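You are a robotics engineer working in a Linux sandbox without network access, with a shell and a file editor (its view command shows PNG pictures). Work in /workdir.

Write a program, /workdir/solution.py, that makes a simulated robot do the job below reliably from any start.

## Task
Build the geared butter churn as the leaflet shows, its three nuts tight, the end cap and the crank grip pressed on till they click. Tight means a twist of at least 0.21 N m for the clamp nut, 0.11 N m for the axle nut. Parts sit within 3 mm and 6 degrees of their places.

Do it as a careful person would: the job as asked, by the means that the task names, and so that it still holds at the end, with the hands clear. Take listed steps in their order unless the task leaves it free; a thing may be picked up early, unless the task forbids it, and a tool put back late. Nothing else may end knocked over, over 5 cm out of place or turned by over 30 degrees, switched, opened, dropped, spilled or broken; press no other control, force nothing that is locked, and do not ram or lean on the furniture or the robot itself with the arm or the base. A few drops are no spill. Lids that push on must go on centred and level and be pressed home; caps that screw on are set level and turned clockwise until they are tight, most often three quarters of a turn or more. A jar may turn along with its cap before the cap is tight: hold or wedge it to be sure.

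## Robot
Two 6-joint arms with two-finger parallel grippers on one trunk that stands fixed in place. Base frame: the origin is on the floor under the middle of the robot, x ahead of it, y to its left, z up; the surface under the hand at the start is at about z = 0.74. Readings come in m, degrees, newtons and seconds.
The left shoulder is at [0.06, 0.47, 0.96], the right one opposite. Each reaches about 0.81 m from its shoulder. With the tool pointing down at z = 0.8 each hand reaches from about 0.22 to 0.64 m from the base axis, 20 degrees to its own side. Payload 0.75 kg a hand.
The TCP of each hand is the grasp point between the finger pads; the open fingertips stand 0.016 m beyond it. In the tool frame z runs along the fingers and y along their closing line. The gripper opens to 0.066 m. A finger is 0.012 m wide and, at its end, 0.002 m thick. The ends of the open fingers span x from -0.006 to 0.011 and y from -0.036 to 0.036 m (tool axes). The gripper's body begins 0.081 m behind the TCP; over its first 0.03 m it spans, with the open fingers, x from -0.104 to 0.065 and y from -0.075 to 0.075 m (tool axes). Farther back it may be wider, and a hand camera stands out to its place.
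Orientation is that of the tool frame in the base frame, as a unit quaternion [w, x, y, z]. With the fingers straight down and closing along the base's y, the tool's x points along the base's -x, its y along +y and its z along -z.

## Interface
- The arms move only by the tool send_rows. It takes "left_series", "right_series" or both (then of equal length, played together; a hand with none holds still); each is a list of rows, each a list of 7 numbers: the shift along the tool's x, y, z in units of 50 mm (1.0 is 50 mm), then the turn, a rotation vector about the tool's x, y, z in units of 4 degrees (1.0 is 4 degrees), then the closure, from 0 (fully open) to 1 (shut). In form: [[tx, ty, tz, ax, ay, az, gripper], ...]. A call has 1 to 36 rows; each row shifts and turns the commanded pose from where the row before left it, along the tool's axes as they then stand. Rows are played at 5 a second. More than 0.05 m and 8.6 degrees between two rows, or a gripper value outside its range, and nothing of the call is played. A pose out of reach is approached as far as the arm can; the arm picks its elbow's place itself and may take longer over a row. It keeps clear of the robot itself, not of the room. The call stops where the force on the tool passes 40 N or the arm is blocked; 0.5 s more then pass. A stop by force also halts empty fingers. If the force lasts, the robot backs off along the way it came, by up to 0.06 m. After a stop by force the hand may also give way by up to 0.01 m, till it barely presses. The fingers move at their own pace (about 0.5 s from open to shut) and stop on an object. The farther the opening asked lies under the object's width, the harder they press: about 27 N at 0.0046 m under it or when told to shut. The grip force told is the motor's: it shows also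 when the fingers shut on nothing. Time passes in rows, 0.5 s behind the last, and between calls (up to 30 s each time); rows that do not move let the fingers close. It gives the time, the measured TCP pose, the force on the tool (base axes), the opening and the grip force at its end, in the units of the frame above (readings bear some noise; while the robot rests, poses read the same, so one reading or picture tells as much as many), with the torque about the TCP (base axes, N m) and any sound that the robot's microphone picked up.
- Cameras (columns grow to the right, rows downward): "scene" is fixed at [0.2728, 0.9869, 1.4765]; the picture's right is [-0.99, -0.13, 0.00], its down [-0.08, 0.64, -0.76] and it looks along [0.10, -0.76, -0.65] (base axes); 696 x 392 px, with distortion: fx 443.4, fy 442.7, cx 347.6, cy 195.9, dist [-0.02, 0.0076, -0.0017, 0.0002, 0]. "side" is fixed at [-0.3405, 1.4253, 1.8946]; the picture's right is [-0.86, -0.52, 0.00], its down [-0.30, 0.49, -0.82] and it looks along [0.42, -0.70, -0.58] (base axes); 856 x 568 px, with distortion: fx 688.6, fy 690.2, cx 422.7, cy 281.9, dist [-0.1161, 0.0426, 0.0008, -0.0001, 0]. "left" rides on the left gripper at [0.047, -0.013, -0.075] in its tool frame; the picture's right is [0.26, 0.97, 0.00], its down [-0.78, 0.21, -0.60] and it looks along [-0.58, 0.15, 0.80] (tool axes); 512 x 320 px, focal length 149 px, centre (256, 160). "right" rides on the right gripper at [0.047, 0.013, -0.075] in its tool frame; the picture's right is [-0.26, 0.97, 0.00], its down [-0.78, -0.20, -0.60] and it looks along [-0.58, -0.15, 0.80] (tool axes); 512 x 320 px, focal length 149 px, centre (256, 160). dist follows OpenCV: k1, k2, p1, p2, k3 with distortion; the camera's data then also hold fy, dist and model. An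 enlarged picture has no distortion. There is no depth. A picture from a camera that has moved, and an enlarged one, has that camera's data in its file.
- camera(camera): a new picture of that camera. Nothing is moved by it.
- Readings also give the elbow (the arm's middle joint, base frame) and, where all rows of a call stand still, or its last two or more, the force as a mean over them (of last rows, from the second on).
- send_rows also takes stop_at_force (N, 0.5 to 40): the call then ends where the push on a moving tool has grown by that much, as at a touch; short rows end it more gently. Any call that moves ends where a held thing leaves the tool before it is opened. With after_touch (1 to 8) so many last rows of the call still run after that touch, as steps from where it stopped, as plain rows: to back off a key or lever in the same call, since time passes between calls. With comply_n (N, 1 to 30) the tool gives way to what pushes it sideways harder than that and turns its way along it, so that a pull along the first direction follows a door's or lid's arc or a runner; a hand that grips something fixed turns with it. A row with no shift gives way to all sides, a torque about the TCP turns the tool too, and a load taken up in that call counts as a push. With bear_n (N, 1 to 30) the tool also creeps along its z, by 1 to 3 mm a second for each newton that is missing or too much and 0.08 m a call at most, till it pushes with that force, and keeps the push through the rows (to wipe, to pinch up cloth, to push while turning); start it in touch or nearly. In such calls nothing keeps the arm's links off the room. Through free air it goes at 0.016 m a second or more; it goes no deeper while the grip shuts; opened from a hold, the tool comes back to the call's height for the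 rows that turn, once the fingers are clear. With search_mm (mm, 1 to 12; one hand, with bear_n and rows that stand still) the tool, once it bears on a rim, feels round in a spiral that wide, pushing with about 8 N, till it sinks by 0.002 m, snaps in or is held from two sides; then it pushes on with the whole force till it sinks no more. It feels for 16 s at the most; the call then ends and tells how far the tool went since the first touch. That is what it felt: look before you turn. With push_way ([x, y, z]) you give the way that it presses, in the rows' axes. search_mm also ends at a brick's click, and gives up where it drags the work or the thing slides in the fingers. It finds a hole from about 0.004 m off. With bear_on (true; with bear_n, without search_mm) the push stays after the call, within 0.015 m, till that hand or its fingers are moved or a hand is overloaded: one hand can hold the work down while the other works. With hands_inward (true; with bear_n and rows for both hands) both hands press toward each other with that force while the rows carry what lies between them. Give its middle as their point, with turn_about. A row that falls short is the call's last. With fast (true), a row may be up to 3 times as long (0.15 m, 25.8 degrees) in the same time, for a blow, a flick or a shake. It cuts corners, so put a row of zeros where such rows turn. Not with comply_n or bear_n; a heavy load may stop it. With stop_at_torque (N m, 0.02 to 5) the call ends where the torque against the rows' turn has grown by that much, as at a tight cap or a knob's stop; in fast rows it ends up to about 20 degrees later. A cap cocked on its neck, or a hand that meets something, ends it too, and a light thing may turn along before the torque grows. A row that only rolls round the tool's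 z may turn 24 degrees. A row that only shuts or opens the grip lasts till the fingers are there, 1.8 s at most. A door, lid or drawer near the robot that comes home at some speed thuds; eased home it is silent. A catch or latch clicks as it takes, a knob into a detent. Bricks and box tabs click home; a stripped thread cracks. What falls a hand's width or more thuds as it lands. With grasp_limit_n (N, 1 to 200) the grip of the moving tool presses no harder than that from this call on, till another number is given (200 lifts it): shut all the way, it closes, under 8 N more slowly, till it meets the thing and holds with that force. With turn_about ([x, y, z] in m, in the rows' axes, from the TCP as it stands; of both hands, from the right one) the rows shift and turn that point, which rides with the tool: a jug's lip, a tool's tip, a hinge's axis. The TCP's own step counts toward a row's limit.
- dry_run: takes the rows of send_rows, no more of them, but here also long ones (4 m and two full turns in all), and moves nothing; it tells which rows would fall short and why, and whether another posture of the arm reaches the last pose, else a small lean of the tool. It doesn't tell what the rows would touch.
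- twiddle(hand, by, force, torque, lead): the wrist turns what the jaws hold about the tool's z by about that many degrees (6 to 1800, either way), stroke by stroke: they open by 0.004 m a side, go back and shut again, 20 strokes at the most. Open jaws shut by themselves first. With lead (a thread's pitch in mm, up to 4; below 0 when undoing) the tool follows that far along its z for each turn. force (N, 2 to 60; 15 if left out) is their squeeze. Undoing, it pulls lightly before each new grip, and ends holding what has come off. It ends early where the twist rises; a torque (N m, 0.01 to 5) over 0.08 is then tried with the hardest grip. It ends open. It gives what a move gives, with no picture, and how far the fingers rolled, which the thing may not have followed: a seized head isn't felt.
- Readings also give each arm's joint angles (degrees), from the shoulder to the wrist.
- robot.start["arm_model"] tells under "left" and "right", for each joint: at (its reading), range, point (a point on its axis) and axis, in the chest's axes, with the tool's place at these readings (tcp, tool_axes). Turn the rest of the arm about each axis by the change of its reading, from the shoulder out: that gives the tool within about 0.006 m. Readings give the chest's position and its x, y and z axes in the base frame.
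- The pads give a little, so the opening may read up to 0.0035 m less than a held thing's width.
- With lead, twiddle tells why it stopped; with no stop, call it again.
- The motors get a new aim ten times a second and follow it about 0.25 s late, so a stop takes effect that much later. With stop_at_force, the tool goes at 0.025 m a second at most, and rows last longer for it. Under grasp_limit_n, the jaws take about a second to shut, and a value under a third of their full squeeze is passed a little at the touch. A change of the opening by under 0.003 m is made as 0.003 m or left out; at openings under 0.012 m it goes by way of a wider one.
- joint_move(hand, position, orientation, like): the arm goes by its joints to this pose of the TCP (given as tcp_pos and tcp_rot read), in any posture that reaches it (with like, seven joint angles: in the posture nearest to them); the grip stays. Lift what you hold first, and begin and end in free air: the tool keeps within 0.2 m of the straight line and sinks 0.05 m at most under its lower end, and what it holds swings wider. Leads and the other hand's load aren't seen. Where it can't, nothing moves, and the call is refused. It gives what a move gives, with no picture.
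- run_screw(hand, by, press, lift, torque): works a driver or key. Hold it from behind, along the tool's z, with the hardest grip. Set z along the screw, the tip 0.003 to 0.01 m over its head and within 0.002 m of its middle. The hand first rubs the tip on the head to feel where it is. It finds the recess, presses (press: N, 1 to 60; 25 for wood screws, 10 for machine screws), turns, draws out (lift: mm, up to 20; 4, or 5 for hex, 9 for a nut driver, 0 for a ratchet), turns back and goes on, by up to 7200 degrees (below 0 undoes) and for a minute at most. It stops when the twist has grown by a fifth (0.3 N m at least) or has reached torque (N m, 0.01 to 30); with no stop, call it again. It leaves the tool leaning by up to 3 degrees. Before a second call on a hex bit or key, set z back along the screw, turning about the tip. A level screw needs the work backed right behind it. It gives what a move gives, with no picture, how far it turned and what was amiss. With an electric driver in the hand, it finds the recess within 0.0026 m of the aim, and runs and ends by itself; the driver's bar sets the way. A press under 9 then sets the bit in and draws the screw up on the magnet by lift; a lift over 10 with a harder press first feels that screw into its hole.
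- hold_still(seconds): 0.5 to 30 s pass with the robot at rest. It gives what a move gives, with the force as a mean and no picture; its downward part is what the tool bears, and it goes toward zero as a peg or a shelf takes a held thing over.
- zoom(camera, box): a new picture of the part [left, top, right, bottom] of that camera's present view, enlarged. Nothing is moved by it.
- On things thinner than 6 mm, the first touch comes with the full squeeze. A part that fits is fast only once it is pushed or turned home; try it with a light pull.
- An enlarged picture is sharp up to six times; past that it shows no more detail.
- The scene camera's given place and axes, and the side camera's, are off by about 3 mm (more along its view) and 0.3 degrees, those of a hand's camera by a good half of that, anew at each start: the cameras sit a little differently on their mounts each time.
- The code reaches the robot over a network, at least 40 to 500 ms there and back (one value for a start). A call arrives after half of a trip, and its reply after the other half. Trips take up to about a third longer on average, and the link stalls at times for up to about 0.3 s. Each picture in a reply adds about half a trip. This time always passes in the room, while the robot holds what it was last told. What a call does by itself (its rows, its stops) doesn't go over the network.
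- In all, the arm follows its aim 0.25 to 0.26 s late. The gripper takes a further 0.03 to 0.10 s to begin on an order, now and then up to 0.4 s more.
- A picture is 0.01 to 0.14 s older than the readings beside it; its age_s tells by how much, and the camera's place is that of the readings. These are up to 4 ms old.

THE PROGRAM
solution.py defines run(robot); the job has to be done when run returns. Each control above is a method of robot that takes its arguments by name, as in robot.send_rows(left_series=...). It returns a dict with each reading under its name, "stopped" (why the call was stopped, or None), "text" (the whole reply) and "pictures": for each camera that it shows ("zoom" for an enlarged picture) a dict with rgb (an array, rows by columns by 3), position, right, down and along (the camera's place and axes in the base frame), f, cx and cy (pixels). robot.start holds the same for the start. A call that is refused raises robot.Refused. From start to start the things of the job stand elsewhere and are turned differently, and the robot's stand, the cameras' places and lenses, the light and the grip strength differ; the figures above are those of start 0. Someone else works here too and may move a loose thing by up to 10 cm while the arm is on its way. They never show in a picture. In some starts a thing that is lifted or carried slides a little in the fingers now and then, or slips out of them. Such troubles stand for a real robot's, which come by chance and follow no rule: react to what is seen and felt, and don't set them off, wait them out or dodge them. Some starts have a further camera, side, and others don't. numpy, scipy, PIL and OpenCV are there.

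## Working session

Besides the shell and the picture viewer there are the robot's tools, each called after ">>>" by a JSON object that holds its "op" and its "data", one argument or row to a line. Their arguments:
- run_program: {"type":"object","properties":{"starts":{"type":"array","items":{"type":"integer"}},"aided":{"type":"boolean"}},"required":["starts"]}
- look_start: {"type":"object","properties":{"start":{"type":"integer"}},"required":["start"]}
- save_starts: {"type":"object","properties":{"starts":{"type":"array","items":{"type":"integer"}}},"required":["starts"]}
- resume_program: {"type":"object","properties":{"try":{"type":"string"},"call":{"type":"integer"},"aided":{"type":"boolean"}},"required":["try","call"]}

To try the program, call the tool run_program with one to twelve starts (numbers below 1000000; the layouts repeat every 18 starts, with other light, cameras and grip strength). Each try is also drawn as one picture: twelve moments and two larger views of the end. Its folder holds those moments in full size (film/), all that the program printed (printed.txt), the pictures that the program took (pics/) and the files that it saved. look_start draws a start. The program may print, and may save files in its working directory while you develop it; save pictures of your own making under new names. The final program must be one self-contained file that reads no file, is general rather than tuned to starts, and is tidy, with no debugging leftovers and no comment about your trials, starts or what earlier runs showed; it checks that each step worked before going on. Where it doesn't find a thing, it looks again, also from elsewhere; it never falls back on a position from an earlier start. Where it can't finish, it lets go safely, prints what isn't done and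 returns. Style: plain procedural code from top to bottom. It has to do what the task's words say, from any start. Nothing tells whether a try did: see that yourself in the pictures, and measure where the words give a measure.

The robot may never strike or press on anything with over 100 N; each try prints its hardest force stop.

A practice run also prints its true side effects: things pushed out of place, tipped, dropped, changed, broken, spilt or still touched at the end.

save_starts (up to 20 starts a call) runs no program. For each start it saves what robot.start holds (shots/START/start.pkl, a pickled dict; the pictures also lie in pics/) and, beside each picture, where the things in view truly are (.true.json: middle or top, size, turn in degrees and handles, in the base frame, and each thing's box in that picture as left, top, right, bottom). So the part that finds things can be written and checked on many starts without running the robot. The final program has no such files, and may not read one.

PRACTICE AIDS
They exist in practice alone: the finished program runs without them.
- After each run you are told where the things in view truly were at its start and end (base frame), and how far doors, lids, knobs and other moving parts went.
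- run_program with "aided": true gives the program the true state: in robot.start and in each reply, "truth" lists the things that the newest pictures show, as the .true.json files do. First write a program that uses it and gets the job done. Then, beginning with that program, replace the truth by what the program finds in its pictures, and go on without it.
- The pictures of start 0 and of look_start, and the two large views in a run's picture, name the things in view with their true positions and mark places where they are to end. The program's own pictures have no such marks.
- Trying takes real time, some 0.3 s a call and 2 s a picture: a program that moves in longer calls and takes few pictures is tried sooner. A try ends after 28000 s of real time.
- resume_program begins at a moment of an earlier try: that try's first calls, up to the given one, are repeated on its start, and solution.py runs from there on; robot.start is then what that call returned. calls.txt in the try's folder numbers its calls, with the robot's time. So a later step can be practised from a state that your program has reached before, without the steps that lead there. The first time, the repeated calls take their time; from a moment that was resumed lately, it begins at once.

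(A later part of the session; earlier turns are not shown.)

```bash
cd /workdir; cat src/c_fit.py src/d_belief.py
```

```text
# ---------------------------------------------------------------- fitting shapes to pictures

TONES = np.array([[1 / 3, 1 / 3, 1 / 3], [1.6, -1.6, 0], [0, -1.6, 1.6]])
TINTS = np.zeros((10, 2))
TINTS[[BLUE, WOOD, ORANGE, BRASS, GREEN, RED]] = (-0.51, 0.57), (0.26, -0.33), (1.05, -0.36), (0.35, -1.15), (-0.9, -0.53), (1.2, 0)

NO_FIT = {"match": 0.0, "worth": -1.0, "seen": 0.0, "information": np.zeros((6, 6)), "views": []}


def project(pic, points):
    c = (np.atleast_2d(points) - pic["T"][:3, 3]) @ pic["T"][:3, :3]
    depth = np.maximum(c[:, 2], 1e-4)
    x, y = c[:, 0] / depth, c[:, 1] / depth
    if pic["dist"] is not None:
        k1, k2, p1, p2, k3 = pic["dist"]
        r = np.minimum(x * x + y * y, 2.0)
        g = 1 + k1 * r + k2 * r * r + k3 * r ** 3
        x, y = x * g + 2 * p1 * x * y + p2 * (r + 2 * x * x), y * g + p1 * (r + 2 * y * y) + 2 * p2 * x * y
    return np.c_[pic["f"] * x + pic["cx"], pic["fy"] * y + pic["cy"]]


def in_view(pic, points, margin=2.0):
    uv = project(pic, points)
    height, width = pic["rgb"].shape[:2]
    ahead = (np.atleast_2d(points) - pic["T"][:3, 3]) @ pic["T"][:3, 2] > 0.01
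    return ahead & (uv.min(1) > margin) & (uv[:, 0] < width - 1 - margin) & (uv[:, 1] < height - 1 - margin)


def as_picture(raw):
    """A picture as the robot gives it, with its camera's pose as a matrix."""
    u, _, v = np.linalg.svd(np.array([raw["right"], raw["down"], raw["along"]], float).T)
    return {"rgb": np.asarray(raw["rgb"]), "T": frame(u @ v, raw["position"]), "dist": raw.get("dist"),
            "f": raw["f"], "fy": raw.get("fy", raw["f"]), "cx": raw["cx"] - 0.5, "cy": raw["cy"] - 0.5, "slopes": {}}


def slopes(pic, blur):
    """Steps of brightness, redness and blueness to the right and downward, as shares of the light there."""
    if blur not in pic["slopes"]:
        rgb = pic["rgb"].astype(np.float32) + 14
        soft = cv2.GaussianBlur(rgb, (0, 0), blur)
        light = cv2.blur(cv2.blur(soft, (int(2 * blur) * 2 + 7,) * 2), (7, 7))
        gain = 2.5 * np.hypot(blur, 0.9) / 8
        pic["slopes"][blur] = [cv2.transform(cv2.Sobel(soft, -1, k, 1 - k) / light, TONES * gain) for k in (1, 0)]
    return pic["slopes"][blur]


def sample(image, uv):
    flat = uv.reshape(-1, 2).astype(np.float32)
    count = len(flat)
    flat = np.concatenate([flat, np.zeros((-count % 512, 2), np.float32)]).reshape(-1, 512, 2)
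    values = cv2.remap(image, flat, None, cv2.INTER_LINEAR, borderMode=cv2.BORDER_REPLICATE)
    return values.reshape((-1,) + image.shape[2:])[:count].reshape(uv.shape[:-1] + image.shape[2:])


def hidden(eye, points, tris):
    """Which of the points lie behind one of the triangles, seen from the eye."""
    rays, corners = points - eye, tris - eye
    ahead = unit(rays.mean(0))
    corners = corners[np.einsum("ij,ij->i", np.cross(corners[:, 0], corners[:, 1]), corners[:, 2]) < 0]
    across = unit(np.cross(ahead, np.eye(3)[np.argmin(np.abs(ahead))]))
    axes = np.array([across, np.cross(ahead, across), ahead]).T
    p, c = rays @ axes, corners @ axes
    keep = c[:, :, 2].max(1) > 1e-3
    corners, c = corners[keep], c[keep]
    p, c = p[:, :2] / np.maximum(p[:, 2:], 1e-6), c[:, :, :2] / np.maximum(c[:, :, 2:], 1e-6)
    low, high = c.min(1), c.max(1)
    keep = (low < p.max(0)).all(1) & (high > p.min(0)).all(1)
    corners, low, high = corners[keep], low[keep], high[keep]
    i, j = np.nonzero((p[:, :1] > low[:, 0]) & (p[:, :1] < high[:, 0]) & (p[:, 1:] > low[:, 1]) & (p[:, 1:] < high[:, 1]))
    walls = np.cross(corners, np.roll(corners, -1, axis=1))
    inside = (np.einsum("nkj,nj->nk", walls[j], rays[i]) <= 0).all(1)
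    i, j = i[inside], j[inside]
    normal = walls[j].sum(1)
    share = np.einsum("nj,nj->n", normal, corners[j, 0]) / np.minimum(np.einsum("nj,nj->n", normal, rays[i]), -1e-15)
    result = np.zeros(len(points), bool)
    result[i[(1 - share) * np.linalg.norm(rays[i], axis=1) > 0.8 * MM]] = True
    return result


def outline(shape, pose, pic, cover=None, count=500):
    """Points along the edges of the shape that the picture should show, in the shape's own axes."""
    back = inverse(pose)
    eye = carry(back, pic["T"][:3, 3])
    edges = shape["edges"]
    facing = np.einsum("nkj,nj->nk", edges[:, 2:], unit(eye - edges[:, :2].mean(1)))
    rim = facing[:, 0] * facing[:, 1] < 0
    chosen = np.flatnonzero((rim | shape["sharp"] & (facing.min(1) > 0.1)) & (shape["strength"] > 0))
    ends = carry(pose, edges[chosen, :2].reshape(-1, 3))
    uv = np.clip(project(pic, ends), -300, 1200).reshape(-1, 2, 2)
    shown = in_view(pic, ends, -300).reshape(-1, 2).any(1)
    total = np.cumsum(np.linalg.norm(uv[:, 1] - uv[:, 0], axis=1) * shown)
    if not len(total) or total[-1] < 20:
        return None
    spacing = max(total[-1] / (1.6 * count), 1.5)
    marks = np.arange(spacing / 2, total[-1], spacing)
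    k = np.searchsorted(total, marks)
    before = np.r_[0, total][k]
    share = ((marks - before) / (total[k] - before))[:, None]
    e = chosen[k]
    points = edges[e, 0] * (1 - share) + edges[e, 1] * share
    keep = in_view(pic, carry(pose, points), 4)
    if keep.sum() < 8:
        return None
    points, e = points[keep], e[keep]
    outward = unit(edges[e, 2] + edges[e, 3])
    keep = ~hidden(eye, points + outward * 0.15 * MM, shape["tris"])
    if cover is not None and len(cover):
        keep &= ~hidden(eye, points, carry(back, cover))
    if keep.sum() < 8:
        return None
    points, outward, e = points[keep], outward[keep], e[keep]
    beside = points + outward * 2.5 * np.linalg.norm(points - eye, axis=1, keepdims=True) / pic["f"]
    outer = rim[e] & ~hidden(eye, eye + 3 * (beside - eye), shape["tris"])
    colour = shape["colour"][e]
    return {"pic": pic, "points": points, "along": unit(edges[e, 1] - edges[e, 0]), "outward": outward, "edge": e,
            "tint": unit(TINTS[colour]) * outer[:, None], "faint": np.where(colour == GLASS, 0.04, 0.1), "spacing": spacing,
            "weight": np.where(outer, 1.0, 0.5) * shape["strength"][e]}


def on_picture(marks, pose):
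    """Where the outline's points fall in their picture, and the direction out of the shape there."""
    pic = marks["pic"]
    uv = project(pic, carry(pose, marks["points"]))
    along = unit(project(pic, carry(pose, marks["points"] + marks["along"] * 1e-5)) - uv)
    out = project(pic, carry(pose, marks["points"] + marks["outward"] * 1e-5)) - uv
    normal = along[:, ::-1] * (1, -1)
    return uv, normal * np.where((normal * out).sum(1) < 0, -1, 1)[:, None]


def likeness(marks, spots, normal, blur):
    """How much each of a point's spots looks like its edge (1 at most), and the size of the step there."""
    right, down = (sample(s, spots) for s in slopes(marks["pic"], blur))
    nx, ny = normal.astype(np.float32).T[:, :, None, None]
    across, along = right * nx + down * ny, down * nx - right * ny
    power, stray = np.einsum("nkj,nkj->nk", across, across), np.einsum("nkj,nkj->nk", along, along)
    step = np.sqrt(power)
    fall = -np.einsum("nkj,nj->nk", across[:, :, 1:], marks["tint"])
    wrong = marks["tint"].any(1)[:, None] * (1 - np.clip(fall / (0.3 * step + 0.02), 0, 1))
    return (power - stray) / (power + stray + marks["faint"][:, None] ** 2) * (1 - 0.7 * wrong), step


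def rates(marks, pose, normal):
    """Pixels along each normal for each of the six ways of nudging the pose."""
    pic = marks["pic"]
    world = carry(pose, marks["points"])
    c = (world - pic["T"][:3, 3]) @ pic["T"][:3, :3]
    ray = np.c_[normal, -(normal * c[:, :2]).sum(1) / c[:, 2]] * pic["f"] / c[:, 2:] @ pic["T"][:3, :3].T
    return np.c_[ray, np.cross(world - pose[:3, 3], ray)]


def nearest_edges(marks, pose, reach):
    """For each point the offset in pixels to the best edge within reach, and how plain that edge is."""
    uv, normal = on_picture(marks, pose)
    offsets = np.linspace(-reach - 1, reach + 1, int(min(4 * reach + 5, 41)))
    plain, strength = likeness(marks, uv[:, None] + normal[:, None] * offsets[:, None], normal, 0.7)
    peak = (strength[:, 1:-1] >= strength[:, :-2]) & (strength[:, 1:-1] > strength[:, 2:])
    plain = np.maximum(plain[:, 1:-1], 0)
    best = np.argmax(peak * plain * strength[:, 1:-1] ** 0.3 * np.exp(-0.7 * (offsets[1:-1] / reach) ** 2), axis=1)
    rows = np.arange(len(uv))
    a, b, c = (strength[rows, best + k] for k in range(3))
    fine = np.clip(0.5 * (a - c) / np.minimum(a - 2 * b + c, -1e-9), -0.5, 0.5) * (offsets[1] - offsets[0])
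    return uv, normal, offsets[best + 1] + fine, plain[rows, best] * peak[rows, best]


def refine(shape, pose, pics, spread, expected, cover=None, reaches=(4, 3, 2, 1.5, 1.5)):
    """Draw the pose to the nearest edges. spread: covariance of the pose about what is expected."""
    prior = np.linalg.inv(spread)
    views, drawn = [], None
    for reach in reaches:
        if drawn is None or norm(gap(drawn, pose) * (1, 1, 1, 0.03, 0.03, 0.03)) > 1.0 * MM:
            views, drawn = [v for v in (outline(shape, pose, p, cover) for p in pics) if v], pose
        if not views:
            return dict(NO_FIT, pose=pose)
        found = [nearest_edges(v, pose, reach) for v in views]
        J = np.concatenate([rates(v, pose, f[1]) for v, f in zip(views, found)])
        offset = np.concatenate([f[2] for f in found])
        plain = np.concatenate([f[3] for f in found])
        weight = np.concatenate([v["weight"] * min(v["spacing"] / 12, 1.0) for v in views])
        pull, step = gap(pose, expected), np.zeros(6)
        for width in (1.0, 0.7, 0.5, 0.4):
            w = weight * plain / (1 + ((offset - J @ step) / (reach * width)) ** 2) ** 2 / max(0.25 * reach, 0.5) ** 2
            information = J.T @ (J * w[:, None])
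            step = np.linalg.solve(information + prior, J.T @ (w * offset) + prior @ pull)
        pose = nudge(pose, step)
    match = float((weight * plain * np.exp(-((offset - J @ step) / 1.2) ** 2)).sum() / weight.sum())
    surprise = float((pull - step) @ prior @ (pull - step))
    return {"pose": pose, "match": match, "worth": match - 0.004 * surprise, "information": information, "views": views,
            "seen": sum(len(v["points"]) * v["spacing"] for v in views)}


def seek(shape, pose, pic, spread, cover, count):
    """The best few poses on a grid along the ways in which the spread moves the outline most."""
    marks = outline(shape, pose, pic, cover, 140)
    if marks is None:
        return []
    uv, normal = on_picture(marks, pose)
    root = np.linalg.cholesky(spread)
    moves = np.stack([rates(marks, pose, normal * 0 + way) @ root for way in np.eye(2)], 1)
    across = np.einsum("nk,nkj->nj", normal, moves)
    squares, ways = np.linalg.eigh(across.T @ across / len(uv))
    sizes, pitch = np.sqrt(np.maximum(squares, 1e-9)), 2.0
    while np.prod(2 * np.round(3.2 * sizes / pitch - 0.3) + 1) > 2500:
        pitch *= 1.1
    ends = np.round(3.2 * sizes / pitch - 0.3)
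    nodes = np.stack(np.meshgrid(*[np.arange(-n, n + 1) for n in ends]), -1).reshape(-1, 6)
    nodes = nodes[np.linalg.norm(nodes * pitch / sizes, axis=1) < 3.8]
    steps = nodes * pitch / sizes @ ways.T
    spots = uv[:, None] + np.einsum("nkj,mj->nmk", moves, steps, optimize=True)
    score = marks["weight"] @ likeness(marks, spots, normal, float(round(0.7 * pitch)))[0] / marks["weight"].sum()
    score -= 0.004 * (steps ** 2).sum(1)
    poses, top = [], score.max()
    while len(poses) < count and score.max() >= top - 0.15:
        best = np.argmax(score)
        poses.append(nudge(pose, root @ steps[best]))
        score[np.abs(nodes - nodes[best]).max(1) <= 1] = -9
    if pitch < 2.7:
        return poses
    narrow = root @ ways * np.minimum(0.45 * pitch / sizes, 1)
    return [p for coarse in poses for p in seek(shape, coarse, pic, narrow @ narrow.T, cover, 1)]


def fit(shape, pose, pics, spread, cover=None, count=3):
    """The pose near the given one at which the shape suits the pictures best."""
    fits = [refine(shape, first, pics, spread, pose, cover) for first in seek(shape, pose, pics[0], spread, cover, count)]
    return max(fits + [dict(NO_FIT, pose=pose)], key=lambda f: f["worth"])


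def spread_of(move, tilt, spin=None, rise=None, R=np.eye(3)):
    """A covariance for nudges from deviations in mm and degrees, across and along the z of R."""
    spin, rise = tilt if spin is None else spin, move if rise is None else rise
    C = np.zeros((6, 6))
    C[:3, :3] = R @ np.diag((np.array([move, move, rise]) * MM) ** 2) @ R.T
    C[3:, 3:] = R @ np.diag(np.radians([tilt, tilt, spin]) ** 2) @ R.T
    return C


# ---------------------------------------------------------------- the arms' geometry (degrees, from the shoulder)

HANDS = ("left", "right")
SIDE = {"left": 1, "right": -1}
UPPER_ARM, FOREARM, HAND_LENGTH = np.array([0.05955, 0, 0.3]), 0.3, 0.2
LOWEST = np.array([-120, -90, 36, -100, 15, -168])
HIGHEST = np.array([120, 68, 170, 100, 122, 168])


def chain(q):
    """The tool's pose, and each joint's axis with a point on it."""
    upper = about_z(q[0]) @ about_y(q[1])
    fore = upper @ about_y(q[2])
    rolled = fore @ about_z(q[3])
    tool = rolled @ about_y(q[4]) @ about_z(q[5])
    elbow = upper @ UPPER_ARM
    wrist = elbow + fore[:, 2] * FOREARM
    axes = np.array([UP, upper[:, 1], upper[:, 1], fore[:, 2], rolled[:, 1], tool[:, 2]])
    return frame(tool, wrist + tool[:, 2] * HAND_LENGTH), axes, np.array([0 * UP, 0 * UP, elbow, wrist, wrist, wrist])


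def angles(T):
    """The joint angles for a tool pose, elbow up; the arm stretches toward a pose that is too far."""
    wrist, upper = T[:3, 3] - HAND_LENGTH * T[:3, 2], norm(UPPER_ARM)
    bend = np.arccos(np.clip((wrist @ wrist - upper ** 2 - FOREARM ** 2) / (2 * upper * FOREARM), -1, 1))
    lean = np.arctan2(norm(wrist[:2]), wrist[2]) - np.arctan2(FOREARM * np.sin(bend), upper + FOREARM * np.cos(bend))
    kink = np.arctan2(UPPER_ARM[0], UPPER_ARM[2])
    M = (about_z(heading(wrist)) @ about_y(np.degrees(lean + bend))).T @ T[:3, :3]
    return np.degrees([np.arctan2(wrist[1], wrist[0]), lean - kink, bend + kink,
                       np.arctan2(M[1, 2], M[0, 2]), np.arccos(np.clip(M[2, 2], -1, 1)), np.arctan2(M[2, 1], -M[2, 0])])


def allowed(q):
    return bool((q > LOWEST).all() and (q < HIGHEST).all())


# ---------------------------------------------------------------- what the robot believes
# Arms, cameras and parts form one tree of frames. Each frame has six unknowns (for a flange, the errors of the
# joint readings), all share one covariance, and every fitted picture is a Kalman update of them all.

PARTS = ("stand", "jar", "paddle", "seal ring", "gear plate", "clamp nut 1", "clamp nut 2", "bush", "small gear",
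         "end cap", "large gear", "axle nut", "crank grip")
FRAMES = PARTS + ("leaflet", "scene", "side") + tuple(h + k for h in HANDS for k in (" shoulder", " flange", "", " camera"))
SLOT = {name: slice(6 * k, 6 * k + 6) for k, name in enumerate(FRAMES)}
DOUBT = np.zeros((6 * len(FRAMES),) * 2)
PARENT, POSE, ARM = {}, {}, {}
FLEX = spread_of(1.0, 0.25)


def kind(part):
    return part.rstrip(" 12")


def put(name, parent, pose, spread):
    """Believe afresh that the frame has this pose in its parent's axes (None: the base frame)."""
    PARENT[name], POSE[name] = parent, pose
    DOUBT[SLOT[name]] = DOUBT[:, SLOT[name]] = 0
    DOUBT[SLOT[name], SLOT[name]] = spread


def loosen(name, spread):
    DOUBT[SLOT[name], SLOT[name]] += spread


def world(name):
    return np.eye(4) if name is None else world(PARENT[name]) @ POSE[name]


def lineage(name):
    return [] if name is None else [name] + lineage(PARENT[name])


def set_joints(hand, q):
    """Take new joint readings. The flex that was seen in one posture fades as the arm leaves it."""
    arm = ARM[hand]
    kept = np.exp(-norm(q - arm["joints"]) / 70)
    DOUBT[SLOT[hand]] *= kept
    DOUBT[:, SLOT[hand]] *= kept
    loosen(hand, FLEX * (1 - kept ** 2))
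    POSE[hand] = nudge(np.eye(4), kept * gap(np.eye(4), POSE[hand]))
    arm["joints"] = q
    POSE[hand + " flange"] = chain(q + arm["errors"])[0]


def joints_for(hand, T):
    """What the joints will read when the tool truly has this pose."""
    return angles(inverse(world(hand + " shoulder")) @ T @ inverse(POSE[hand])) - ARM[hand]["errors"]


def sway(name, point):
    """How the unknowns move a point that rides with the frame, and turn it."""
    H = np.zeros((6, len(DOUBT)))
    for link in lineage(name):
        above = world(PARENT[link])
        if link.endswith("flange"):
            arm = ARM[link.split()[0]]
            _, axes, points = chain(arm["joints"] + arm["errors"])
            axes = axes @ above[:3, :3].T
            H[:, SLOT[link]] = np.c_[np.cross(axes, point - carry(above, points)), axes].T
        else:
            axes = above[:3, :3].T
            H[:, SLOT[link]] = np.block([[axes, 0 * axes], [np.cross(axes, point - carry(above, POSE[link][:3, 3])), axes]]).T
    return H


def sway_between(name, other):
    point = world(name)[:3, 3]
    return sway(name, point) - sway(other, point)


def doubt_between(name, other):
    H = sway_between(name, other)
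    return H @ DOUBT @ H.T + spread_of(0.02, 0.01)


def learn(name, camera, found, floor):
    """Update the belief with a fit that was made from it. floor: the covariance that no picture can beat."""
    H, before = sway_between(name, camera), doubt_between(name, camera)
    damping = np.linalg.inv(np.eye(6) + found["information"] @ floor)
    blend = np.linalg.inv(np.eye(6) + damping @ found["information"] @ before) @ damping
    trusted = before @ blend @ (np.linalg.inv(before) + found["information"]) @ gap(world(name), found["pose"])
    seen = inverse(world(camera)) @ nudge(world(name), trusted)
    gain = DOUBT @ H.T @ np.linalg.inv(before)
    for _ in range(3):
        step = gain @ gap(world(name), world(camera) @ seen)
        for link in POSE:
            if link.endswith("flange"):
                arm = ARM[link.split()[0]]
                arm["errors"] = arm["errors"] + np.degrees(step[SLOT[link]])
                POSE[link] = chain(arm["joints"] + arm["errors"])[0]
            else:
                POSE[link] = nudge(POSE[link], step[SLOT[link]])
    shrunk = DOUBT - DOUBT @ H.T @ blend @ found["information"] @ H @ DOUBT
    DOUBT[:] = (shrunk + shrunk.T) / 2
```

```bash
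cd /workdir; cat src/e_move.py src/f_look.py
```

```text
# ---------------------------------------------------------------- room around the arm

TABLE = 0.74
FULL_OPENING = 0.066
HAND_BOXES = np.array([[(-33, -75, -122), (33, 75, -81)], [(-112, -25, -150), (0, 25, -81)],
                       [(0, -28, -105), (66, 28, -62)], [(-40, -38, -232), (40, 38, -120)]]) * MM
HAND_CORNERS = np.array([[box[k >> j & 1, j] for j in range(3)] for box in HAND_BOXES for k in range(8)])


def cloud_of(shape, spacing=5 * MM):
    """Points on the shape's edges, no nearer to each other than they need be."""
    ends = shape["edges"][:, :2]
    counts = (np.linalg.norm(ends[:, 1] - ends[:, 0], axis=1) / spacing).astype(int) + 2
    points = np.concatenate([np.linspace(a, b, n) for (a, b), n in zip(ends, counts)])
    return points[np.unique(np.round(points / spacing), axis=0, return_index=True)[1]]


CLOUDS = {name: cloud_of(shape) for name, shape in SHAPES.items()}
RADIUS = {name: np.hypot(*cloud[:, :2].T).max() for name, cloud in CLOUDS.items()}
HEIGHT = {name: shape["edges"][:, :2, 2].max() for name, shape in SHAPES.items()}
PLATFORM = np.array([(0.17, y, z) for y in np.arange(-0.7, 0.7, 0.015) for z in (0.78, 0.81, 0.835)])


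def known_things(without=()):
    return [name for name in POSE if kind(name) in SHAPES and not set(lineage(name)) & set(without)]


def obstacles(without=()):
    return np.concatenate([PLATFORM] + [carry(world(name), CLOUDS[kind(name)]) for name in known_things(tuple(without) + HANDS)])


def tool_at(hand, q):
    return world(hand + " shoulder") @ chain(q + ARM[hand]["errors"])[0] @ POSE[hand]


def clearance(hand, q, opening, cloud, load=None):
    """About how far hand, forearm and load keep from the cloud and the table. load: (kind, pose in the hand)."""
    shoulder = world(hand + " shoulder")
    tool, _, joints = chain(q + ARM[hand]["errors"])
    tool, (elbow, wrist) = shoulder @ tool, carry(shoulder, joints[2:4])
    gaps = [0.06, carry(tool, HAND_CORNERS)[:, 2].min() - TABLE]
    p = carry(inverse(tool), cloud)
    p = p[np.einsum("ij,ij->i", p, p) < 0.27 ** 2]
    if len(p):
        x, y, back = p[:, 0] / MM, (np.abs(p[:, 1]) - opening / 2) / MM, 16 - p[:, 2] / MM
        gaps.append(MM * np.max([-back, back - 97, -26 - x, x - 28, 0.94 * (-1.4 - 0.36 * back - x), 0.96 * (x - 8.7 - 0.29 * back),
                                 -y, y - 28, 0.92 * (y - 2 - 0.44 * back)], axis=0).min())
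        gaps += [np.maximum(low - p, p - high).max(1).min() for low, high in HAND_BOXES]
    high = cloud[cloud[:, 2] > min(elbow[2], wrist[2]) - 0.1] - elbow
    if len(high):
        share = np.clip(high @ (wrist - elbow) / FOREARM ** 2, 0, 1)
        gaps.append(np.linalg.norm(high - share[:, None] * (wrist - elbow), axis=1).min() - 0.04)
    if load:
        name, pose = load[0], tool @ load[1]
        p = carry(inverse(pose), cloud)
        gaps.append(np.max([np.hypot(p[:, 0], p[:, 1]) - RADIUS[name], -p[:, 2], p[:, 2] - HEIGHT[name]], axis=0).min())
        gaps.append(carry(pose, CLOUDS[name])[:, 2].min() - TABLE)
    return min(gaps)


# ---------------------------------------------------------------- moving
# A joint rests off its command by a steady bias and, against its way, by its friction band. Both are added
# to what is sent, and the bias is corrected after each free move.

BAND = np.array([0.25, 0.55, 0.33, 0.08, 0.06, 0.2])
LEAST_STEP = np.array([0.25, 0.2, 0.25, 0, 0, 0])


class Setback(Exception):
    """A step went wrong in a way that a fresh look and another try may mend."""


def read_pose(reply, hand):
    w, x, y, z = reply[hand + "_tcp_rot"]
    return frame(Rotation.from_quat([x, y, z, w]).as_matrix(), reply[hand + "_tcp_pos"])


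def take_readings(reply):
    for hand in HANDS:
        set_joints(hand, angles(inverse(ARM[hand]["shoulder"]) @ read_pose(reply, hand)))
        ARM[hand]["opening"] = reply[hand + "_gripper_width"]
    return reply


def take_over(hand):
    """After the robot has moved the arm by itself, its command is where the arm is."""
    ARM[hand]["aim"] = ARM[hand]["joints"]


def row_between(A, B, closure):
    step = inverse(A) @ B
    return [float(v) for v in np.r_[step[:3, 3] / 0.05, np.degrees(turn_of(step[:3, :3])) / 4, closure]]


def rows_needed(a, b, stride=0.04):
    step = gap(chain(a)[0], chain(b)[0])
    return int(max(norm(step[:3]) / stride, np.degrees(norm(step[3:])) / 7.5, np.abs(a - b).max() / 9)) + 1


def play(robot, hand, goals, free=True, **options):
    """Take the joints through the goals, one to a row. free: nothing is touched, so the bias can be measured."""
    arm, rows = ARM[hand], []
    first, way = arm["joints"], np.zeros(6)
    for before, goal in zip([first] + list(goals), list(goals) + [goals[-1]]):
        step = goal - before
        way = np.where(step * way < 0, step, way + step)
        aim = goal + arm["bias"] + BAND * np.clip(way / 0.2, -1, 1)
        poses = [chain(q)[0] for q in np.linspace(arm["aim"], aim, rows_needed(arm["aim"], aim, 0.047) + 1)]
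        rows += [row_between(A, B, arm["closure"]) for A, B in zip(poses, poses[1:])]
        arm["aim"] = aim
    for k in range(0, len(rows), 36):
        reply = take_readings(robot.send_rows(**{hand + "_series": rows[k:k + 36]}, **options))
        if reply["stopped"]:
            take_over(hand)
            return reply
    if free:
        miss = goals[-1] - arm["joints"]
        trust = np.where((np.abs(goals[-1] - first).max() > 10) | (np.abs(miss) > 0.45), 0.85, 0.45)
        arm["bias"] = np.clip(arm["bias"] + trust * miss, -4, 4)
    return reply


def move(robot, hand, goals):
    reply = play(robot, hand, goals)
    if reply["stopped"]:
        raise Setback(reply["stopped"])


def set_opening(robot, hand, opening, **options):
    ARM[hand]["closure"] = float(np.clip(1 - opening / FULL_OPENING, 0, 1))
    reply = take_readings(robot.send_rows(**{hand + "_series": [[0.0] * 6 + [ARM[hand]["closure"]]] * 2}, **options))
    if reply["stopped"]:
        take_over(hand)
    return reply


def within_reach(hand, T):
    """The joints for the pose, drawn in toward the shoulder as far as is needed."""
    inward = unit((ARM[hand]["shoulder"][:3, 3] - T[:3, 3]) * (1, 1, 0))
    for way in np.arange(0, 0.2, 0.002):
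        q = joints_for(hand, shift(*inward * way) @ T)
        if q[2] > LOWEST[2] - 4:
            break
    return q


def line(hand, A, B, stride=0.02):
    step = gap(A, B)
    count = int(max(norm(step[:3]) / stride, np.degrees(norm(step[3:])) / 6)) + 1
    return [within_reach(hand, nudge(A, step * k / count)) for k in range(1, count + 1)]


def raised(T, height):
    return shift(z=height) @ T


def load_of(hand):
    return next(((kind(part), POSE[part]) for part in PARTS if PARENT.get(part) == hand), None)


def route(hand, goal):
    """Up, across and down to the goal, no higher than is needed to pass well clear of everything."""
    here, cloud, load = world(hand), obstacles(), load_of(hand)
    choices = []
    for height in np.arange(min(here[2, 3], goal[2, 3]), 1.13, 0.025):
        up = line(hand, here, raised(here, max(height - here[2, 3], 0)), 0.03)
        down = line(hand, goal, raised(goal, max(height - goal[2, 3], 0)), 0.025)[::-1] + [within_reach(hand, goal)]
        count = rows_needed(up[-1], down[0], 0.033)
        across = list(np.linspace(up[-1], down[0], count + 1)[1:])
        room = min(clearance(hand, q, ARM[hand]["opening"], cloud, load) for q in across[:-1] or across)
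        choices.append((min(room, 0.024) - 0.01 * height, up + up[-1:] + across + down))
        if room > 0.024:
            break
    return max(choices, key=lambda choice: choice[0])[1]


def travel(robot, hand, goal):
    move(robot, hand, route(hand, goal))


def glide(hand, goal, point=(0, 0, 0), stride=0.012):
    """A straight way to the pose. Joints that would hardly move stay put, and the wrist brings the point into line."""
    path, q = line(hand, world(hand), goal, stride), ARM[hand]["joints"]
    stay = np.abs(path[-1] - q) < LEAST_STEP
    trim = np.where(stay, q - path[-1], 0)
    _, axes, points = chain(path[-1] + ARM[hand]["errors"])
    arms = carry(inverse(world(hand + " shoulder")) @ goal, point) - points
    J = np.c_[np.cross(axes, arms) / (0.2 * MM, 0.2 * MM, 2 * MM), axes / np.radians([0.3, 0.3, 0.1])].T
    trim[3:] = np.linalg.lstsq(J[:, 3:], -J @ trim, rcond=None)[0]
    return [np.where(stay, q, p + trim) for p in path]


def settle(robot, hand, goal, tolerance=0.6 * MM, point=(0, 0, 0)):
    """Go the short way to the pose, and correct till the point, which rides with the tool, is over its place."""
    for _ in range(5):
        move(robot, hand, glide(hand, goal, point))
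        miss = carry(goal, point) - carry(world(hand), point)
        if norm(miss[:2]) < tolerance and abs(miss[2]) < tolerance + 1.0 * MM:
            break


def park(robot, hand):
    travel(robot, hand, frame(about_z(25 * SIDE[hand]) @ DOWN, (0.33, 0.63 * SIDE[hand], 1.03)))


def roll(robot, hand, degrees, pace=23.5, **options):
    """Turn the last joint alone."""
    arm, count = ARM[hand], int(abs(degrees) / pace) + 1
    rows = [[0.0] * 5 + [float(degrees / count / 4), arm["closure"]]] * count
    arm["aim"] = arm["aim"] + (0, 0, 0, 0, 0, degrees)
    reply = take_readings(robot.send_rows(**{hand + "_series": rows}, **options))
    if reply["stopped"]:
        take_over(hand)
    return reply


# ---------------------------------------------------------------- looking

LENS = {}
LEAST_MATCH = {"jar": 0.22}
FLOOR = spread_of(0.12, 0.15)


def eye_of(camera):
    return camera + " camera" if camera in HANDS else camera


def snapshot(robot, camera, box=None):
    if box is None:
        raw = robot.camera(camera=camera)["pictures"][camera]
    else:
        raw = robot.zoom(camera=camera, box=[float(v) for v in box])["pictures"]["zoom"]
    return dict(as_picture(raw), camera=camera, T=world(eye_of(camera)))


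def close_up(robot, camera, points, margin):
    """An enlarged picture of the points with so many metres around them."""
    lens = dict(LENS[camera], T=world(eye_of(camera)))
    size = np.array(lens["rgb"].shape[1::-1], float)
    uv = np.clip(project(lens, points), 0, size)
    border = margin * lens["f"] / norm(points.mean(0) - lens["T"][:3, 3]) + 3
    half = size / 2 * np.clip(((np.ptp(uv, axis=0) + 2 * border) / size).max(), 1 / 6, 1)
    middle = np.clip((uv.min(0) + uv.max(0)) / 2, half, size - half)
    return snapshot(robot, camera, np.r_[middle - half, middle + half] if half[0] < 0.45 * size[0] else None)


def cover_for(name, camera):
    """All the triangles that may stand between the camera and the thing."""
    tris = [carry(world(other), SHAPES[kind(other)]["tris"]) for other in known_things() if other != name]
    if camera in HANDS:
        tris.append(carry(world(camera), fingers_shape(ARM[camera]["opening"] - 0.6 * MM)["tris"] * (1.04, 1, 1) + (0, 0, 0.5 * MM)))
    return np.concatenate(tris + [np.zeros((0, 3, 3))])


def examine(name, pics, extra=0.0):
    """Fit the thing where it is believed to be. The pictures are from one camera that hasn't moved since."""
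    camera = pics[0]["camera"]
    for pic in pics:
        pic["T"] = world(eye_of(camera))
    return fit(SHAPES[kind(name)], world(name), pics, doubt_between(name, eye_of(camera)) + extra, cover_for(name, camera))


def convincing(name, found):
    return found["match"] > LEAST_MATCH.get(name, 0.42) and found["seen"] > 60


def observe(name, pics, jump=None):
    """Learn the thing's place from the pictures. jump: the covariance of a shift that it may have had unseen."""
    found = examine(name, pics)
    if jump is not None:
        axes = np.kron(np.eye(2), world(PARENT[name])[:3, :3])
        farther = examine(name, pics, axes @ jump @ axes.T)
        if convincing(name, farther) and farther["match"] > found["worth"] + 0.06:
            loosen(name, jump)
            found = farther
    if convincing(name, found):
        learn(name, eye_of(pics[0]["camera"]), found, FLOOR)
    return convincing(name, found)


def picture_of(robot, camera, name, jump=None):
    spread = doubt_between(name, eye_of(camera)) + (0 if jump is None else jump)
    return close_up(robot, camera, carry(world(name), CLOUDS[kind(name)]), 2.2 * np.sqrt(np.linalg.eigvalsh(spread[:3, :3]).max()))


def look(robot, camera, name, jump=None):
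    return observe(name, [picture_of(robot, camera, name, jump)], jump)


def calibrate_camera(robot, hand):
    """Learn from the fingers' outline how the camera sits on the hand."""
    for opening in (0.024, FULL_OPENING):
        set_opening(robot, hand, opening)
        pics = [snapshot(robot, hand), snapshot(robot, hand, (164, 80, 348, 195))]
        found = fit(fingers_shape(ARM[hand]["opening"]), world(hand), pics[::-1], doubt_between(hand, eye_of(hand)))
        if found["match"] > 0.4:
            learn(hand, eye_of(hand), found, spread_of(0.15, 0.3))


def begin(start):
    for table in (PARENT, POSE, ARM, LENS):
        table.clear()
    DOUBT[:] = 0
    for camera, raw in start["pictures"].items():
        LENS[camera] = as_picture(raw)
        if camera not in HANDS:
            put(camera, None, LENS[camera]["T"], spread_of(3, 0.3, rise=6, R=LENS[camera]["T"][:3, :3]))
    chest = frame(np.array(start["chest axes"]).T, start["chest position"])
    for hand in HANDS:
        shoulder = chest @ shift(0.06, 0.47 * SIDE[hand])
        q = angles(inverse(shoulder) @ read_pose(start, hand))
        ARM[hand] = {"shoulder": shoulder, "joints": q, "errors": np.zeros(6), "aim": q, "bias": np.zeros(6),
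                     "closure": 0.0, "opening": start[hand + "_gripper_width"]}
        put(hand + " shoulder", None, shoulder, spread_of(8, 0.3))
        put(hand + " flange", hand + " shoulder", chain(q)[0], np.diag(np.radians([1.5, 1, 1, 3.5, 2.2, 2.6]) ** 2))
        put(hand, hand + " flange", np.eye(4), FLEX)
        mount = about_z(-14.86 * SIDE[hand]) @ about_y(-36.66) @ about_z(90)
        put(eye_of(hand), hand, frame(mount, (0.047, -0.0126 * SIDE[hand], -0.075)), spread_of(2, 0.25))
```

```bash
cd /workdir; cat src/g_plan.py src/h_handle.py dev/harness.py dev/xbase.py dev/x6.py
```

```text
# ---------------------------------------------------------------- choosing holds

# For each kind: how high the fingertips go on it and how wide it is there (mm), and the turns of the hand that suit it.
ANY_TURN = range(0, 360, 15)
HOLDS = {
    "stand": (85, 8, (75, 90, 105, 255, 270, 285)),
    "jar": (88, 3.3, ANY_TURN),
    "paddle": (112, 8, ANY_TURN),
    "seal ring": (5, 9.6, ANY_TURN),
    "gear plate": (15, 22, (0, 15, 30, 150, 165, 180, 195, 210, 330, 345)),
    "clamp nut": (4.5, 27.4, ANY_TURN),
    "bush": (7.5, 23.8, ANY_TURN),
    "small gear": (10, 18, ANY_TURN),
    "end cap": (3.5, 15.7, ANY_TURN),
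    "large gear": (14, 22, (45, 60, 75, 90, 105, 120, 135, 225, 240, 255, 270, 285, 300, 315)),
    "axle nut": (4.5, 24.6, ANY_TURN),
    "crank grip": (30, 23, ANY_TURN),
}
TILTS = (0, 10, 20, 30, 38, 46, -10, -20, -30)
HOVER = 0.045


def open_for(part):
    return min(HOLDS[kind(part)][1] + 18, 66) * MM


def tool_on(point, yaw, tilt, forward=2.5):
    """The tool's pose with the point between the fingertips, leaning about their closing line."""
    R = about_z(yaw) @ about_y(-tilt) @ DOWN
    lift = 4 * np.cos(np.radians(tilt)) + 5 * abs(np.sin(np.radians(tilt)))
    return frame(R, np.array(point) + UP * lift * MM - R @ (forward * MM, 0, 12 * MM))


def upright_holds(name):
    """Each hold on an upright part as (cost, lean, pose of the tool in the part's axes)."""
    tip, _, yaws = HOLDS[name]
    holds = []
    for yaw in yaws:
        wall = {"jar": 48.35, "seal ring": 47.2}.get(name)
        spots = [about_z(yaw)[:2, 1] * wall * side for side in (1, -1)] if wall else \
            {"stand": [(ROD, 0), (-ROD, 0)], "gear plate": [(0, AXLE)]}.get(name, [(0, 0)])
        askew = abs(wrap(yaw - 90 * (name == "stand"), 180)) / 40 if name in ("stand", "gear plate") else 0
        holds += [(abs(tilt) / 25 + 0.4 * (tilt < 0) + askew, tilt,
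                   tool_on(np.r_[spot, tip] * MM, yaw, tilt, 0.6 if "nut" in name and not tilt else 2.5))
                  for spot in spots for tilt in TILTS]
    return holds


UPRIGHT_HOLDS = {name: upright_holds(name) for name in HOLDS}


def strain(q):
    """How awkward a posture is; infinite if the arm can't take it."""
    return abs(q[5]) / 150 + abs(q[3]) / 90 + max(55 - q[2], 0) / 25 + max(q[4] - 105, 0) / 25 if allowed(q) else np.inf


def tightness(hand, tool, opening, cloud):
    """How close the hand comes to things on its way down to the pose; infinite if too close."""
    room = min(clearance(hand, within_reach(hand, raised(tool, h)), opening, cloud) for h in (0, 0.025, 0.06))
    return max(0.018 - room, 0) / 0.007 if room > 0.005 else np.inf


def cheapest(options, further, limit=np.inf):
    """The option, a tuple that begins with its cost, that is cheapest once the dearer test is added."""
    best = None
    for option in sorted(options, key=lambda o: o[0]):
        if option[0] >= limit:
            break
        cost = option[0] + further(option)
        if cost < limit:
            best, limit = (cost,) + option[1:], cost
    return best


# ---------------------------------------------------------------- taking and setting down

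ON_TABLE = spread_of(1.5, 0.05, 3, 0.1)
GRIPPED = np.diag(np.r_[np.array([0.7, 1.0, 0.7]) * MM, np.radians([1.5, 1.5, 3])] ** 2)
SLID = np.diag(np.r_[np.array([3, 1, 4]) * MM, np.radians([4, 7, 4])] ** 2)


def hand_over(name, parent, spread):
    """The thing stays where it is, but rides with another parent from now on."""
    H = np.kron(np.eye(2), world(parent)[:3, :3].T) @ sway_between(name, parent)
    pose, rows = inverse(world(parent)) @ world(name), H @ DOUBT
    put(name, parent, pose, 0)
    DOUBT[SLOT[name]] = rows
    DOUBT[:, SLOT[name]] = rows.T
    DOUBT[SLOT[name], SLOT[name]] = rows @ H.T + spread


def see_held(robot, hand, part):
    if not look(robot, hand, part, SLID) and not look(robot, hand, part, 4 * SLID):
        raise Setback(f"the {part} isn't in the fingers as it should be")


def lift(robot, hand, height):
    move(robot, hand, line(hand, world(hand), raised(world(hand), height), 0.01))


def take(robot, hand, part, hold):
    """Pick the part up with the tool at this pose in its axes."""
    set_opening(robot, hand, FULL_OPENING if RADIUS[kind(part)] < 0.04 else 0.045)
    travel(robot, hand, raised(world(part) @ hold, HOVER))
    if not look(robot, hand, part, spread_of(6, 0.05, 5, 0.1)):
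        raise Setback(f"the {part} isn't where it was")
    settle(robot, hand, raised(world(part) @ hold, 0.024), 2.5 * MM)
    look(robot, hand, part)
    set_opening(robot, hand, open_for(part))
    settle(robot, hand, raised(world(part) @ hold, 0.008), 1.0 * MM)
    settle(robot, hand, world(part) @ hold, 0.8 * MM)
    set_opening(robot, hand, 0)
    hand_over(part, hand, GRIPPED)
    lift(robot, hand, 0.02)
    see_held(robot, hand, part)


def tool_for(part, pose):
    return pose @ inverse(POSE[part])


def release(robot, hand, part, height=0.03):
    set_opening(robot, hand, ARM[hand]["opening"] + 0.012)
    play(robot, hand, line(hand, world(hand), raised(world(hand), height), 0.008))


def set_down(robot, hand, part, place):
    """Stand the held part on the table at this pose."""
    travel(robot, hand, tool_for(part, raised(place, 0.02)))
    see_held(robot, hand, part)
    settle(robot, hand, tool_for(part, raised(place, 0.008)), 3 * MM)
    for depth in np.arange(0.002, 0.03, 0.003):
        goal = tool_for(part, raised(place, -depth))
        play(robot, hand, line(hand, world(hand), goal, 0.004)[-1:], False)
        if world(hand)[2, 3] - goal[2, 3] > 0.003:
            break
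    there = world(part)
    release(robot, hand, part)
    put(part, None, standing(*there[:2, 3], TABLE, heading(there[:3, 0])), ON_TABLE + spread_of(3, 0, 0, 0))
    look(robot, hand, part, spread_of(6, 0.05, 8, 0.1))


# ---------------------------------------------------------------- fitting parts together

# For each part: what it goes on, its place there and how far above that place it begins to enter (mm).
SEATS = {
    "jar": ("stand", (0, 0, 14), 12),
    "paddle": ("jar", (0, 0, 6), 40),
    "seal ring": ("jar", (0, 0, 102), 8),
    "gear plate": ("stand", (0, 0, 121), 19),
    "clamp nut 1": ("stand", (ROD, 0, 134), 13),
    "clamp nut 2": ("stand", (-ROD, 0, 134), 13),
    "bush": ("gear plate", (0, 0, 7), 43),
    "small gear": ("paddle", (0, 0, 124), 27),
    "end cap": ("paddle", (0, 0, 144), 7),
    "large gear": ("gear plate", (0, AXLE, 23), 40),
    "axle nut": ("gear plate", (0, AXLE, 51.3), 11.7),
    "crank grip": ("large gear", (0, CRANK, 8), 18),
}


def seat_of(part, yaw):
    return standing(*np.array(SEATS[part][1]) * MM, yaw)


def plan_mount(part, limit=np.inf):
    """The cheapest (cost, hold, yaw on the seat) for the left hand to take the part and fit it, or None."""
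    parent, here, cloud = SEATS[part][0], world(part), obstacles([part])
    yaws = {"gear plate": (0, 180), "small gear": (0, 90, 180, 270)}.get(part, range(0, 360, 20))
    home = (world(parent) @ seat_of(part, 0))[:3, 3]
    above = cloud[(cloud[:, 2] > home[2] + (HOLDS[kind(part)][0] + 3) * MM) & (np.hypot(*(cloud - home)[:, :2].T) > 0.01)]

    def fitting(hold):
        tools = [(yaw, world(parent) @ seat_of(part, yaw) @ hold) for yaw in yaws]
        return cheapest([(strain(joints_for("left", raised(T, SEATS[part][2] * MM))), yaw, T) for yaw, T in tools],
                        lambda o: tightness("left", o[2], (HOLDS[kind(part)][1] + 10) * MM, above)) or (np.inf,)

    options = [(cost + strain(joints_for("left", here @ hold)), hold) for cost, tilt, hold in UPRIGHT_HOLDS[kind(part)]
               if tilt == 0 or "nut" not in part]
    best = cheapest(options, lambda o: tightness("left", here @ o[1], open_for(part), cloud) + fitting(o[1])[0], limit)
    return best and best + (fitting(best[1])[1],)


def over_seat(part, seat, height):
    """The tool's pose that holds the part so high over its seat."""
    return tool_for(part, world(SEATS[part][0]) @ seat @ shift(z=height))


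def off_seat(part, seat):
    return gap(world(SEATS[part][0]) @ seat, world(part))
import pickle, os, sys, traceback
from PIL import Image as _I
np.set_printoptions(suppress=True,linewidth=220,precision=2)
U6=np.array([1e3,1e3,1e3,57.3,57.3,57.3]); _N={'churn stand':'stand','churn jar':'jar','churn paddle':'paddle','shaft bush':'bush'}
DEV={'calls':0,'pic':0,'truth':{},'t0':time.time(),'clock':0,'verbose':1}
def truth_poses(truth):
    out={}; k=0
    for t in truth or []:
        n=_N.get(t['name'],t['name'])
        if n=='clamp nut': k+=1; n+=' %d'%k
        c=np.array(t['centre']); R=about_z(t['yaw'])
        if n=='crank grip' and t['tilt']>45: R=R@about_y(-87); c=c-R[:,2]*0.024
        else: c[2]=t['foot_top_z'][0]
        if n=='gear plate': c-=R[:,1]*0.009
        out[n]=frame(R,c)
    return out
def log(*a): print('[%d %.0fs]'%(DEV['calls'],DEV['clock']),*a,flush=True)
class Rec:
    def __init__(s,r): s.r=r; s.start=r.start; s.Refused=r.Refused; DEV['truth']=r.start.get('truth')
    def __getattr__(s,k):
        f=getattr(s.r,k)
        def g(**kw):
            r=f(**kw); DEV['calls']+=1; DEV['clock']=r.get('clock',DEV['clock'])
            if 'left_ft_force' in r: DEV['last']=r
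            if r.get('truth'): DEV['truth']=r['truth']
            odd={a:b for a,b in r.items() if not a.startswith(('left','right','chest')) and a not in('clock','text','pictures','truth') and b}
            if odd: log(k,odd)
            return r
        return g
def show(name,pics,found):
    DEV['pic']+=1; p=pics[0]; im=np.clip(p['rgb']*1.25,0,255).astype(np.uint8)
    for m in found['views'][:1]:
        uv,_=on_picture(m,found['pose'])
        for (u,v),w in zip(np.round(uv).astype(int),m['weight']):
            if 0<=v<im.shape[0] and 0<=u<im.shape[1]: im[v,u]=(0,255,255) if w>0.6 else (255,0,255)
    s='%d %s %.2f'%(DEV['pic'],name,found['match']); cv2.putText(im,s,(3,14),0,0.5,(0,0,0),3); cv2.putText(im,s,(3,14),0,0.5,(255,255,255),1)
    _I.fromarray(im).save('o%03d.jpg'%DEV['pic'],quality=92)
    if DEV.get('keep'): pickle.dump(dict(name=name,pics=[{k:v for k,v in q.items() if k!='slopes'} for q in pics],state=state(),pose=found['pose']),open('o%03d.pkl'%DEV['pic'],'wb'))
def state(): return pickle.loads(pickle.dumps(dict(PARENT=PARENT,POSE=POSE,ARM=ARM,DOUBT=DOUBT.astype(np.float64))))
def restore(s):
    for k in ('PARENT','POSE','ARM'): globals()[k].clear(); globals()[k].update(s[k])
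    DOUBT[:]=s['DOUBT']
def checkpoint(tag):
    s=state(); s['calls']=DEV['calls']; s['LENS']={k:dict(v,slopes={}) for k,v in LENS.items()}; pickle.dump(s,open('cp_%s.pkl'%tag,'wb')); log('CHECKPOINT',tag)
def resume(f):
    s=pickle.load(open(f,'rb')); restore(s); LENS.update(s['LENS']); DEV['calls']=s['calls']
_examine=examine
def examine(name,pics,extra=0.0):
    T=world(name); f=_examine(name,pics,extra)
    if np.ndim(extra):
        if DEV['verbose'] and f['match']>DEV['worth']+0.04: log('    wide m%.2f'%f['match'],(gap(T,f['pose'])*U6).round(1))
        return f
    DEV['worth']=f['worth']; show(name,pics,f)
    if DEV['verbose']: log(' o%d'%DEV['pic'],pics[0]['camera'],name,'m%.2f'%f['match'],'n%d'%f['seen'],'z%.1f'%(pics[0]['f']/LENS[pics[0]['camera']]['f']),'d',(gap(T,f['pose'])*U6).round(1),'s%.0f'%((f['match']-f['worth'])/0.004))
    return f
def priors(robot):
    rng=np.random.default_rng(0)
    for n,T in truth_poses(robot.start['truth']).items():
        if n in PARTS: put(n,None,shift(*rng.normal(size=2)*0.002)@T,spread_of(3,0.05 if n!='crank grip' else 2,2,0.1 if n!='crank grip' else 1))
def tell(*names):
    for t in DEV['truth'] or []:
        n=_N.get(t['name'],t['name'])
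        if n in names: log('  truth',n,t['centre'],'yaw',t['yaw'],'tilt',t['tilt'],t['foot_top_z'])
def force(hand):
    r=DEV['last']; return 'F%s T%s w%.1f g%.0f'%(r[hand+'_ft_force'],r[hand+'_torque'],r[hand+'_gripper_width']*1e3,r[hand+'_gripper_force'])
def approach(robot,part,yaw,top=None,also=(),hs=(0.012,0.004)):
    hand='left'; parent,_,entry=SEATS[part]; seat=seat_of(part,yaw); top=entry*MM if top is None else top
    travel(robot,hand,over_seat(part,seat,top+0.025))
    for h in hs:
        see_held(robot,hand,part)
        for n in (parent,)+also: look(robot,hand,n)
        c=DEV['calls']; settle(robot,hand,over_seat(part,seat,top+h),0.6*MM if h<0.01 else 2*MM,POSE[part][:3,3]); log('settled',DEV['calls']-c,off_seat(part,seat)*U6,'sd',np.sqrt(np.diag(doubt_between(part,parent)))*U6)
    return seat
def down(robot,part,seat,hs):
    for h in hs:
        goal=over_seat(part,seat,h*MM); play(robot,'left',glide('left',goal,POSE[part][:3,3]),False); off=off_seat(part,seat)*U6; log('h',h,'off',off.round(1),force('left'))
        if off[2]-h>5: break
def start_up(robot):
    robot=Rec(robot); begin(robot.start); priors(robot); DEV['keep']=1; hand='left'
    park(robot,'right')
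    c=world('stand')[:3,3]; S=ARM[hand]['shoulder'][:3,3]; az=heading(c-S); p=S+unit((c-S)*(1,1,0))*min(norm((c-S)[:2])-0.04,0.52); p[2]=1.03
    travel(robot,hand,frame(about_z(az)@about_y(-15)@DOWN,p)); calibrate_camera(robot,hand); log(POSE['left camera'][:3,3]*1e3)
    for n in ('stand','stand','seal ring','gear plate','bush'): look(robot,hand,n)
    return robot
def fetch(robot,part):
    t=time.process_time(); c,G,yaw=plan_mount(part); log('plan',part,round(c,2),'yaw',yaw,'tilt %.0f'%angle_between(G[:3,2],-UP),joints_for('left',world(part)@G),joints_for('left',world(SEATS[part][0])@seat_of(part,yaw)@G),'%.1fs'%(time.process_time()-t))
    take(robot,'left',part,G); log(force('left'),'in hand',(gap(inverse(G),POSE[part])*U6).round(1)); tell(kind(part)); return yaw
def let(robot,part,seat):
    release(robot,'left',part); put(part,SEATS[part][0],seat,spread_of(1,0.5,5,1)); look(robot,'left',part,spread_of(3,3)); log('seated',gap(seat,POSE[part])*U6); tell(kind(part),SEATS[part][0]); checkpoint(part.replace(' ',''))
def approach(robot,part,yaw,top=None,also=(),hs=(0.012,0.004)):
    hand='left'; parent,_,entry=SEATS[part]; seat=seat_of(part,yaw); top=entry*MM if top is None else top
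    travel(robot,hand,over_seat(part,seat,top+0.025))
    for h in hs:
        see_held(robot,hand,part)
        for n in (parent,)+also: look(robot,hand,n)
        c=DEV['calls']; settle(robot,hand,over_seat(part,seat,top+h),0.6*MM if h<0.01 else 2*MM,POSE[part][:3,3]); log('settled',DEV['calls']-c,off_seat(part,seat)*U6,'sd',np.sqrt(np.diag(doubt_between(part,parent)))*U6)
    return seat
def down(robot,part,seat,hs):
    for h in hs:
        goal=over_seat(part,seat,h*MM); play(robot,'left',glide('left',goal,POSE[part][:3,3]),False); off=off_seat(part,seat)*U6; log('h',h,'off',off.round(1),force('left'))
        if off[2]-h>5: break
def start_up(robot):
    robot=Rec(robot); begin(robot.start); priors(robot); DEV['keep']=1; hand='left'
    park(robot,'right')
    c=world('stand')[:3,3]; S=ARM[hand]['shoulder'][:3,3]; az=heading(c-S); p=S+unit((c-S)*(1,1,0))*min(norm((c-S)[:2])-0.04,0.52); p[2]=1.03
    travel(robot,hand,frame(about_z(az)@about_y(-15)@DOWN,p)); calibrate_camera(robot,hand); log(POSE['left camera'][:3,3]*1e3)
    for n in ('stand','stand','seal ring','gear plate','bush'): look(robot,hand,n)
    return robot
def fetch(robot,part):
    t=time.process_time(); c,G,yaw=plan_mount(part); log('plan',part,round(c,2),'yaw',yaw,'tilt %.0f'%angle_between(G[:3,2],-UP),joints_for('left',world(part)@G),joints_for('left',world(SEATS[part][0])@seat_of(part,yaw)@G),'%.1fs'%(time.process_time()-t))
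    take(robot,'left',part,G); log(force('left'),'in hand',(gap(inverse(G),POSE[part])*U6).round(1)); tell(kind(part)); return yaw
def let(robot,part,seat):
    release(robot,'left',part); put(part,SEATS[part][0],seat,spread_of(1,0.5,5,1)); look(robot,'left',part,spread_of(3,3)); log('seated',gap(seat,POSE[part])*U6); tell(kind(part),SEATS[part][0]); checkpoint(part.replace(' ',''))
def run(robot):
    robot=Rec(robot); resume('/workdir/runs/022_start0/cp_nutdown.pkl'); DEV['keep']=1; part='clamp nut 1'; seat=seat_of(part,60); hand='left'
    down(robot,part,seat,(5,)); hand_over(part,'stand',spread_of(0.3,0.3,3,0.5)); total=0
    for k in range(12):
        a=ARM[hand]['joints'][5]; r=roll(robot,hand,150-a,stop_at_torque=0.12); total+=ARM[hand]['joints'][5]-a
        log('rolled %.0f total %.0f'%(ARM[hand]['joints'][5]-a,total),force(hand),ARM[hand]['joints'][5])
        if r['stopped']: break
        set_opening(robot,hand,0.036); roll(robot,hand,-150-ARM[hand]['joints'][5])
        loosen(part,spread_of(0.1,0.1,1,1.5)); look(robot,hand,part); log('nut',off_seat(part,seat)*U6,(inverse(world(hand))@world(part))[:3,3]*1e3)
        N=world('stand')@standing(*POSE[part][:3,3]); yaw=heading(-(inverse(N)@world(hand))[:3,0])
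        settle(robot,hand,N@tool_on((0,0,0.0045),yaw,0,0.0)); set_opening(robot,hand,0,grasp_limit_n=10); log(force(hand))
    tell('clamp nut'); checkpoint('snug')
```

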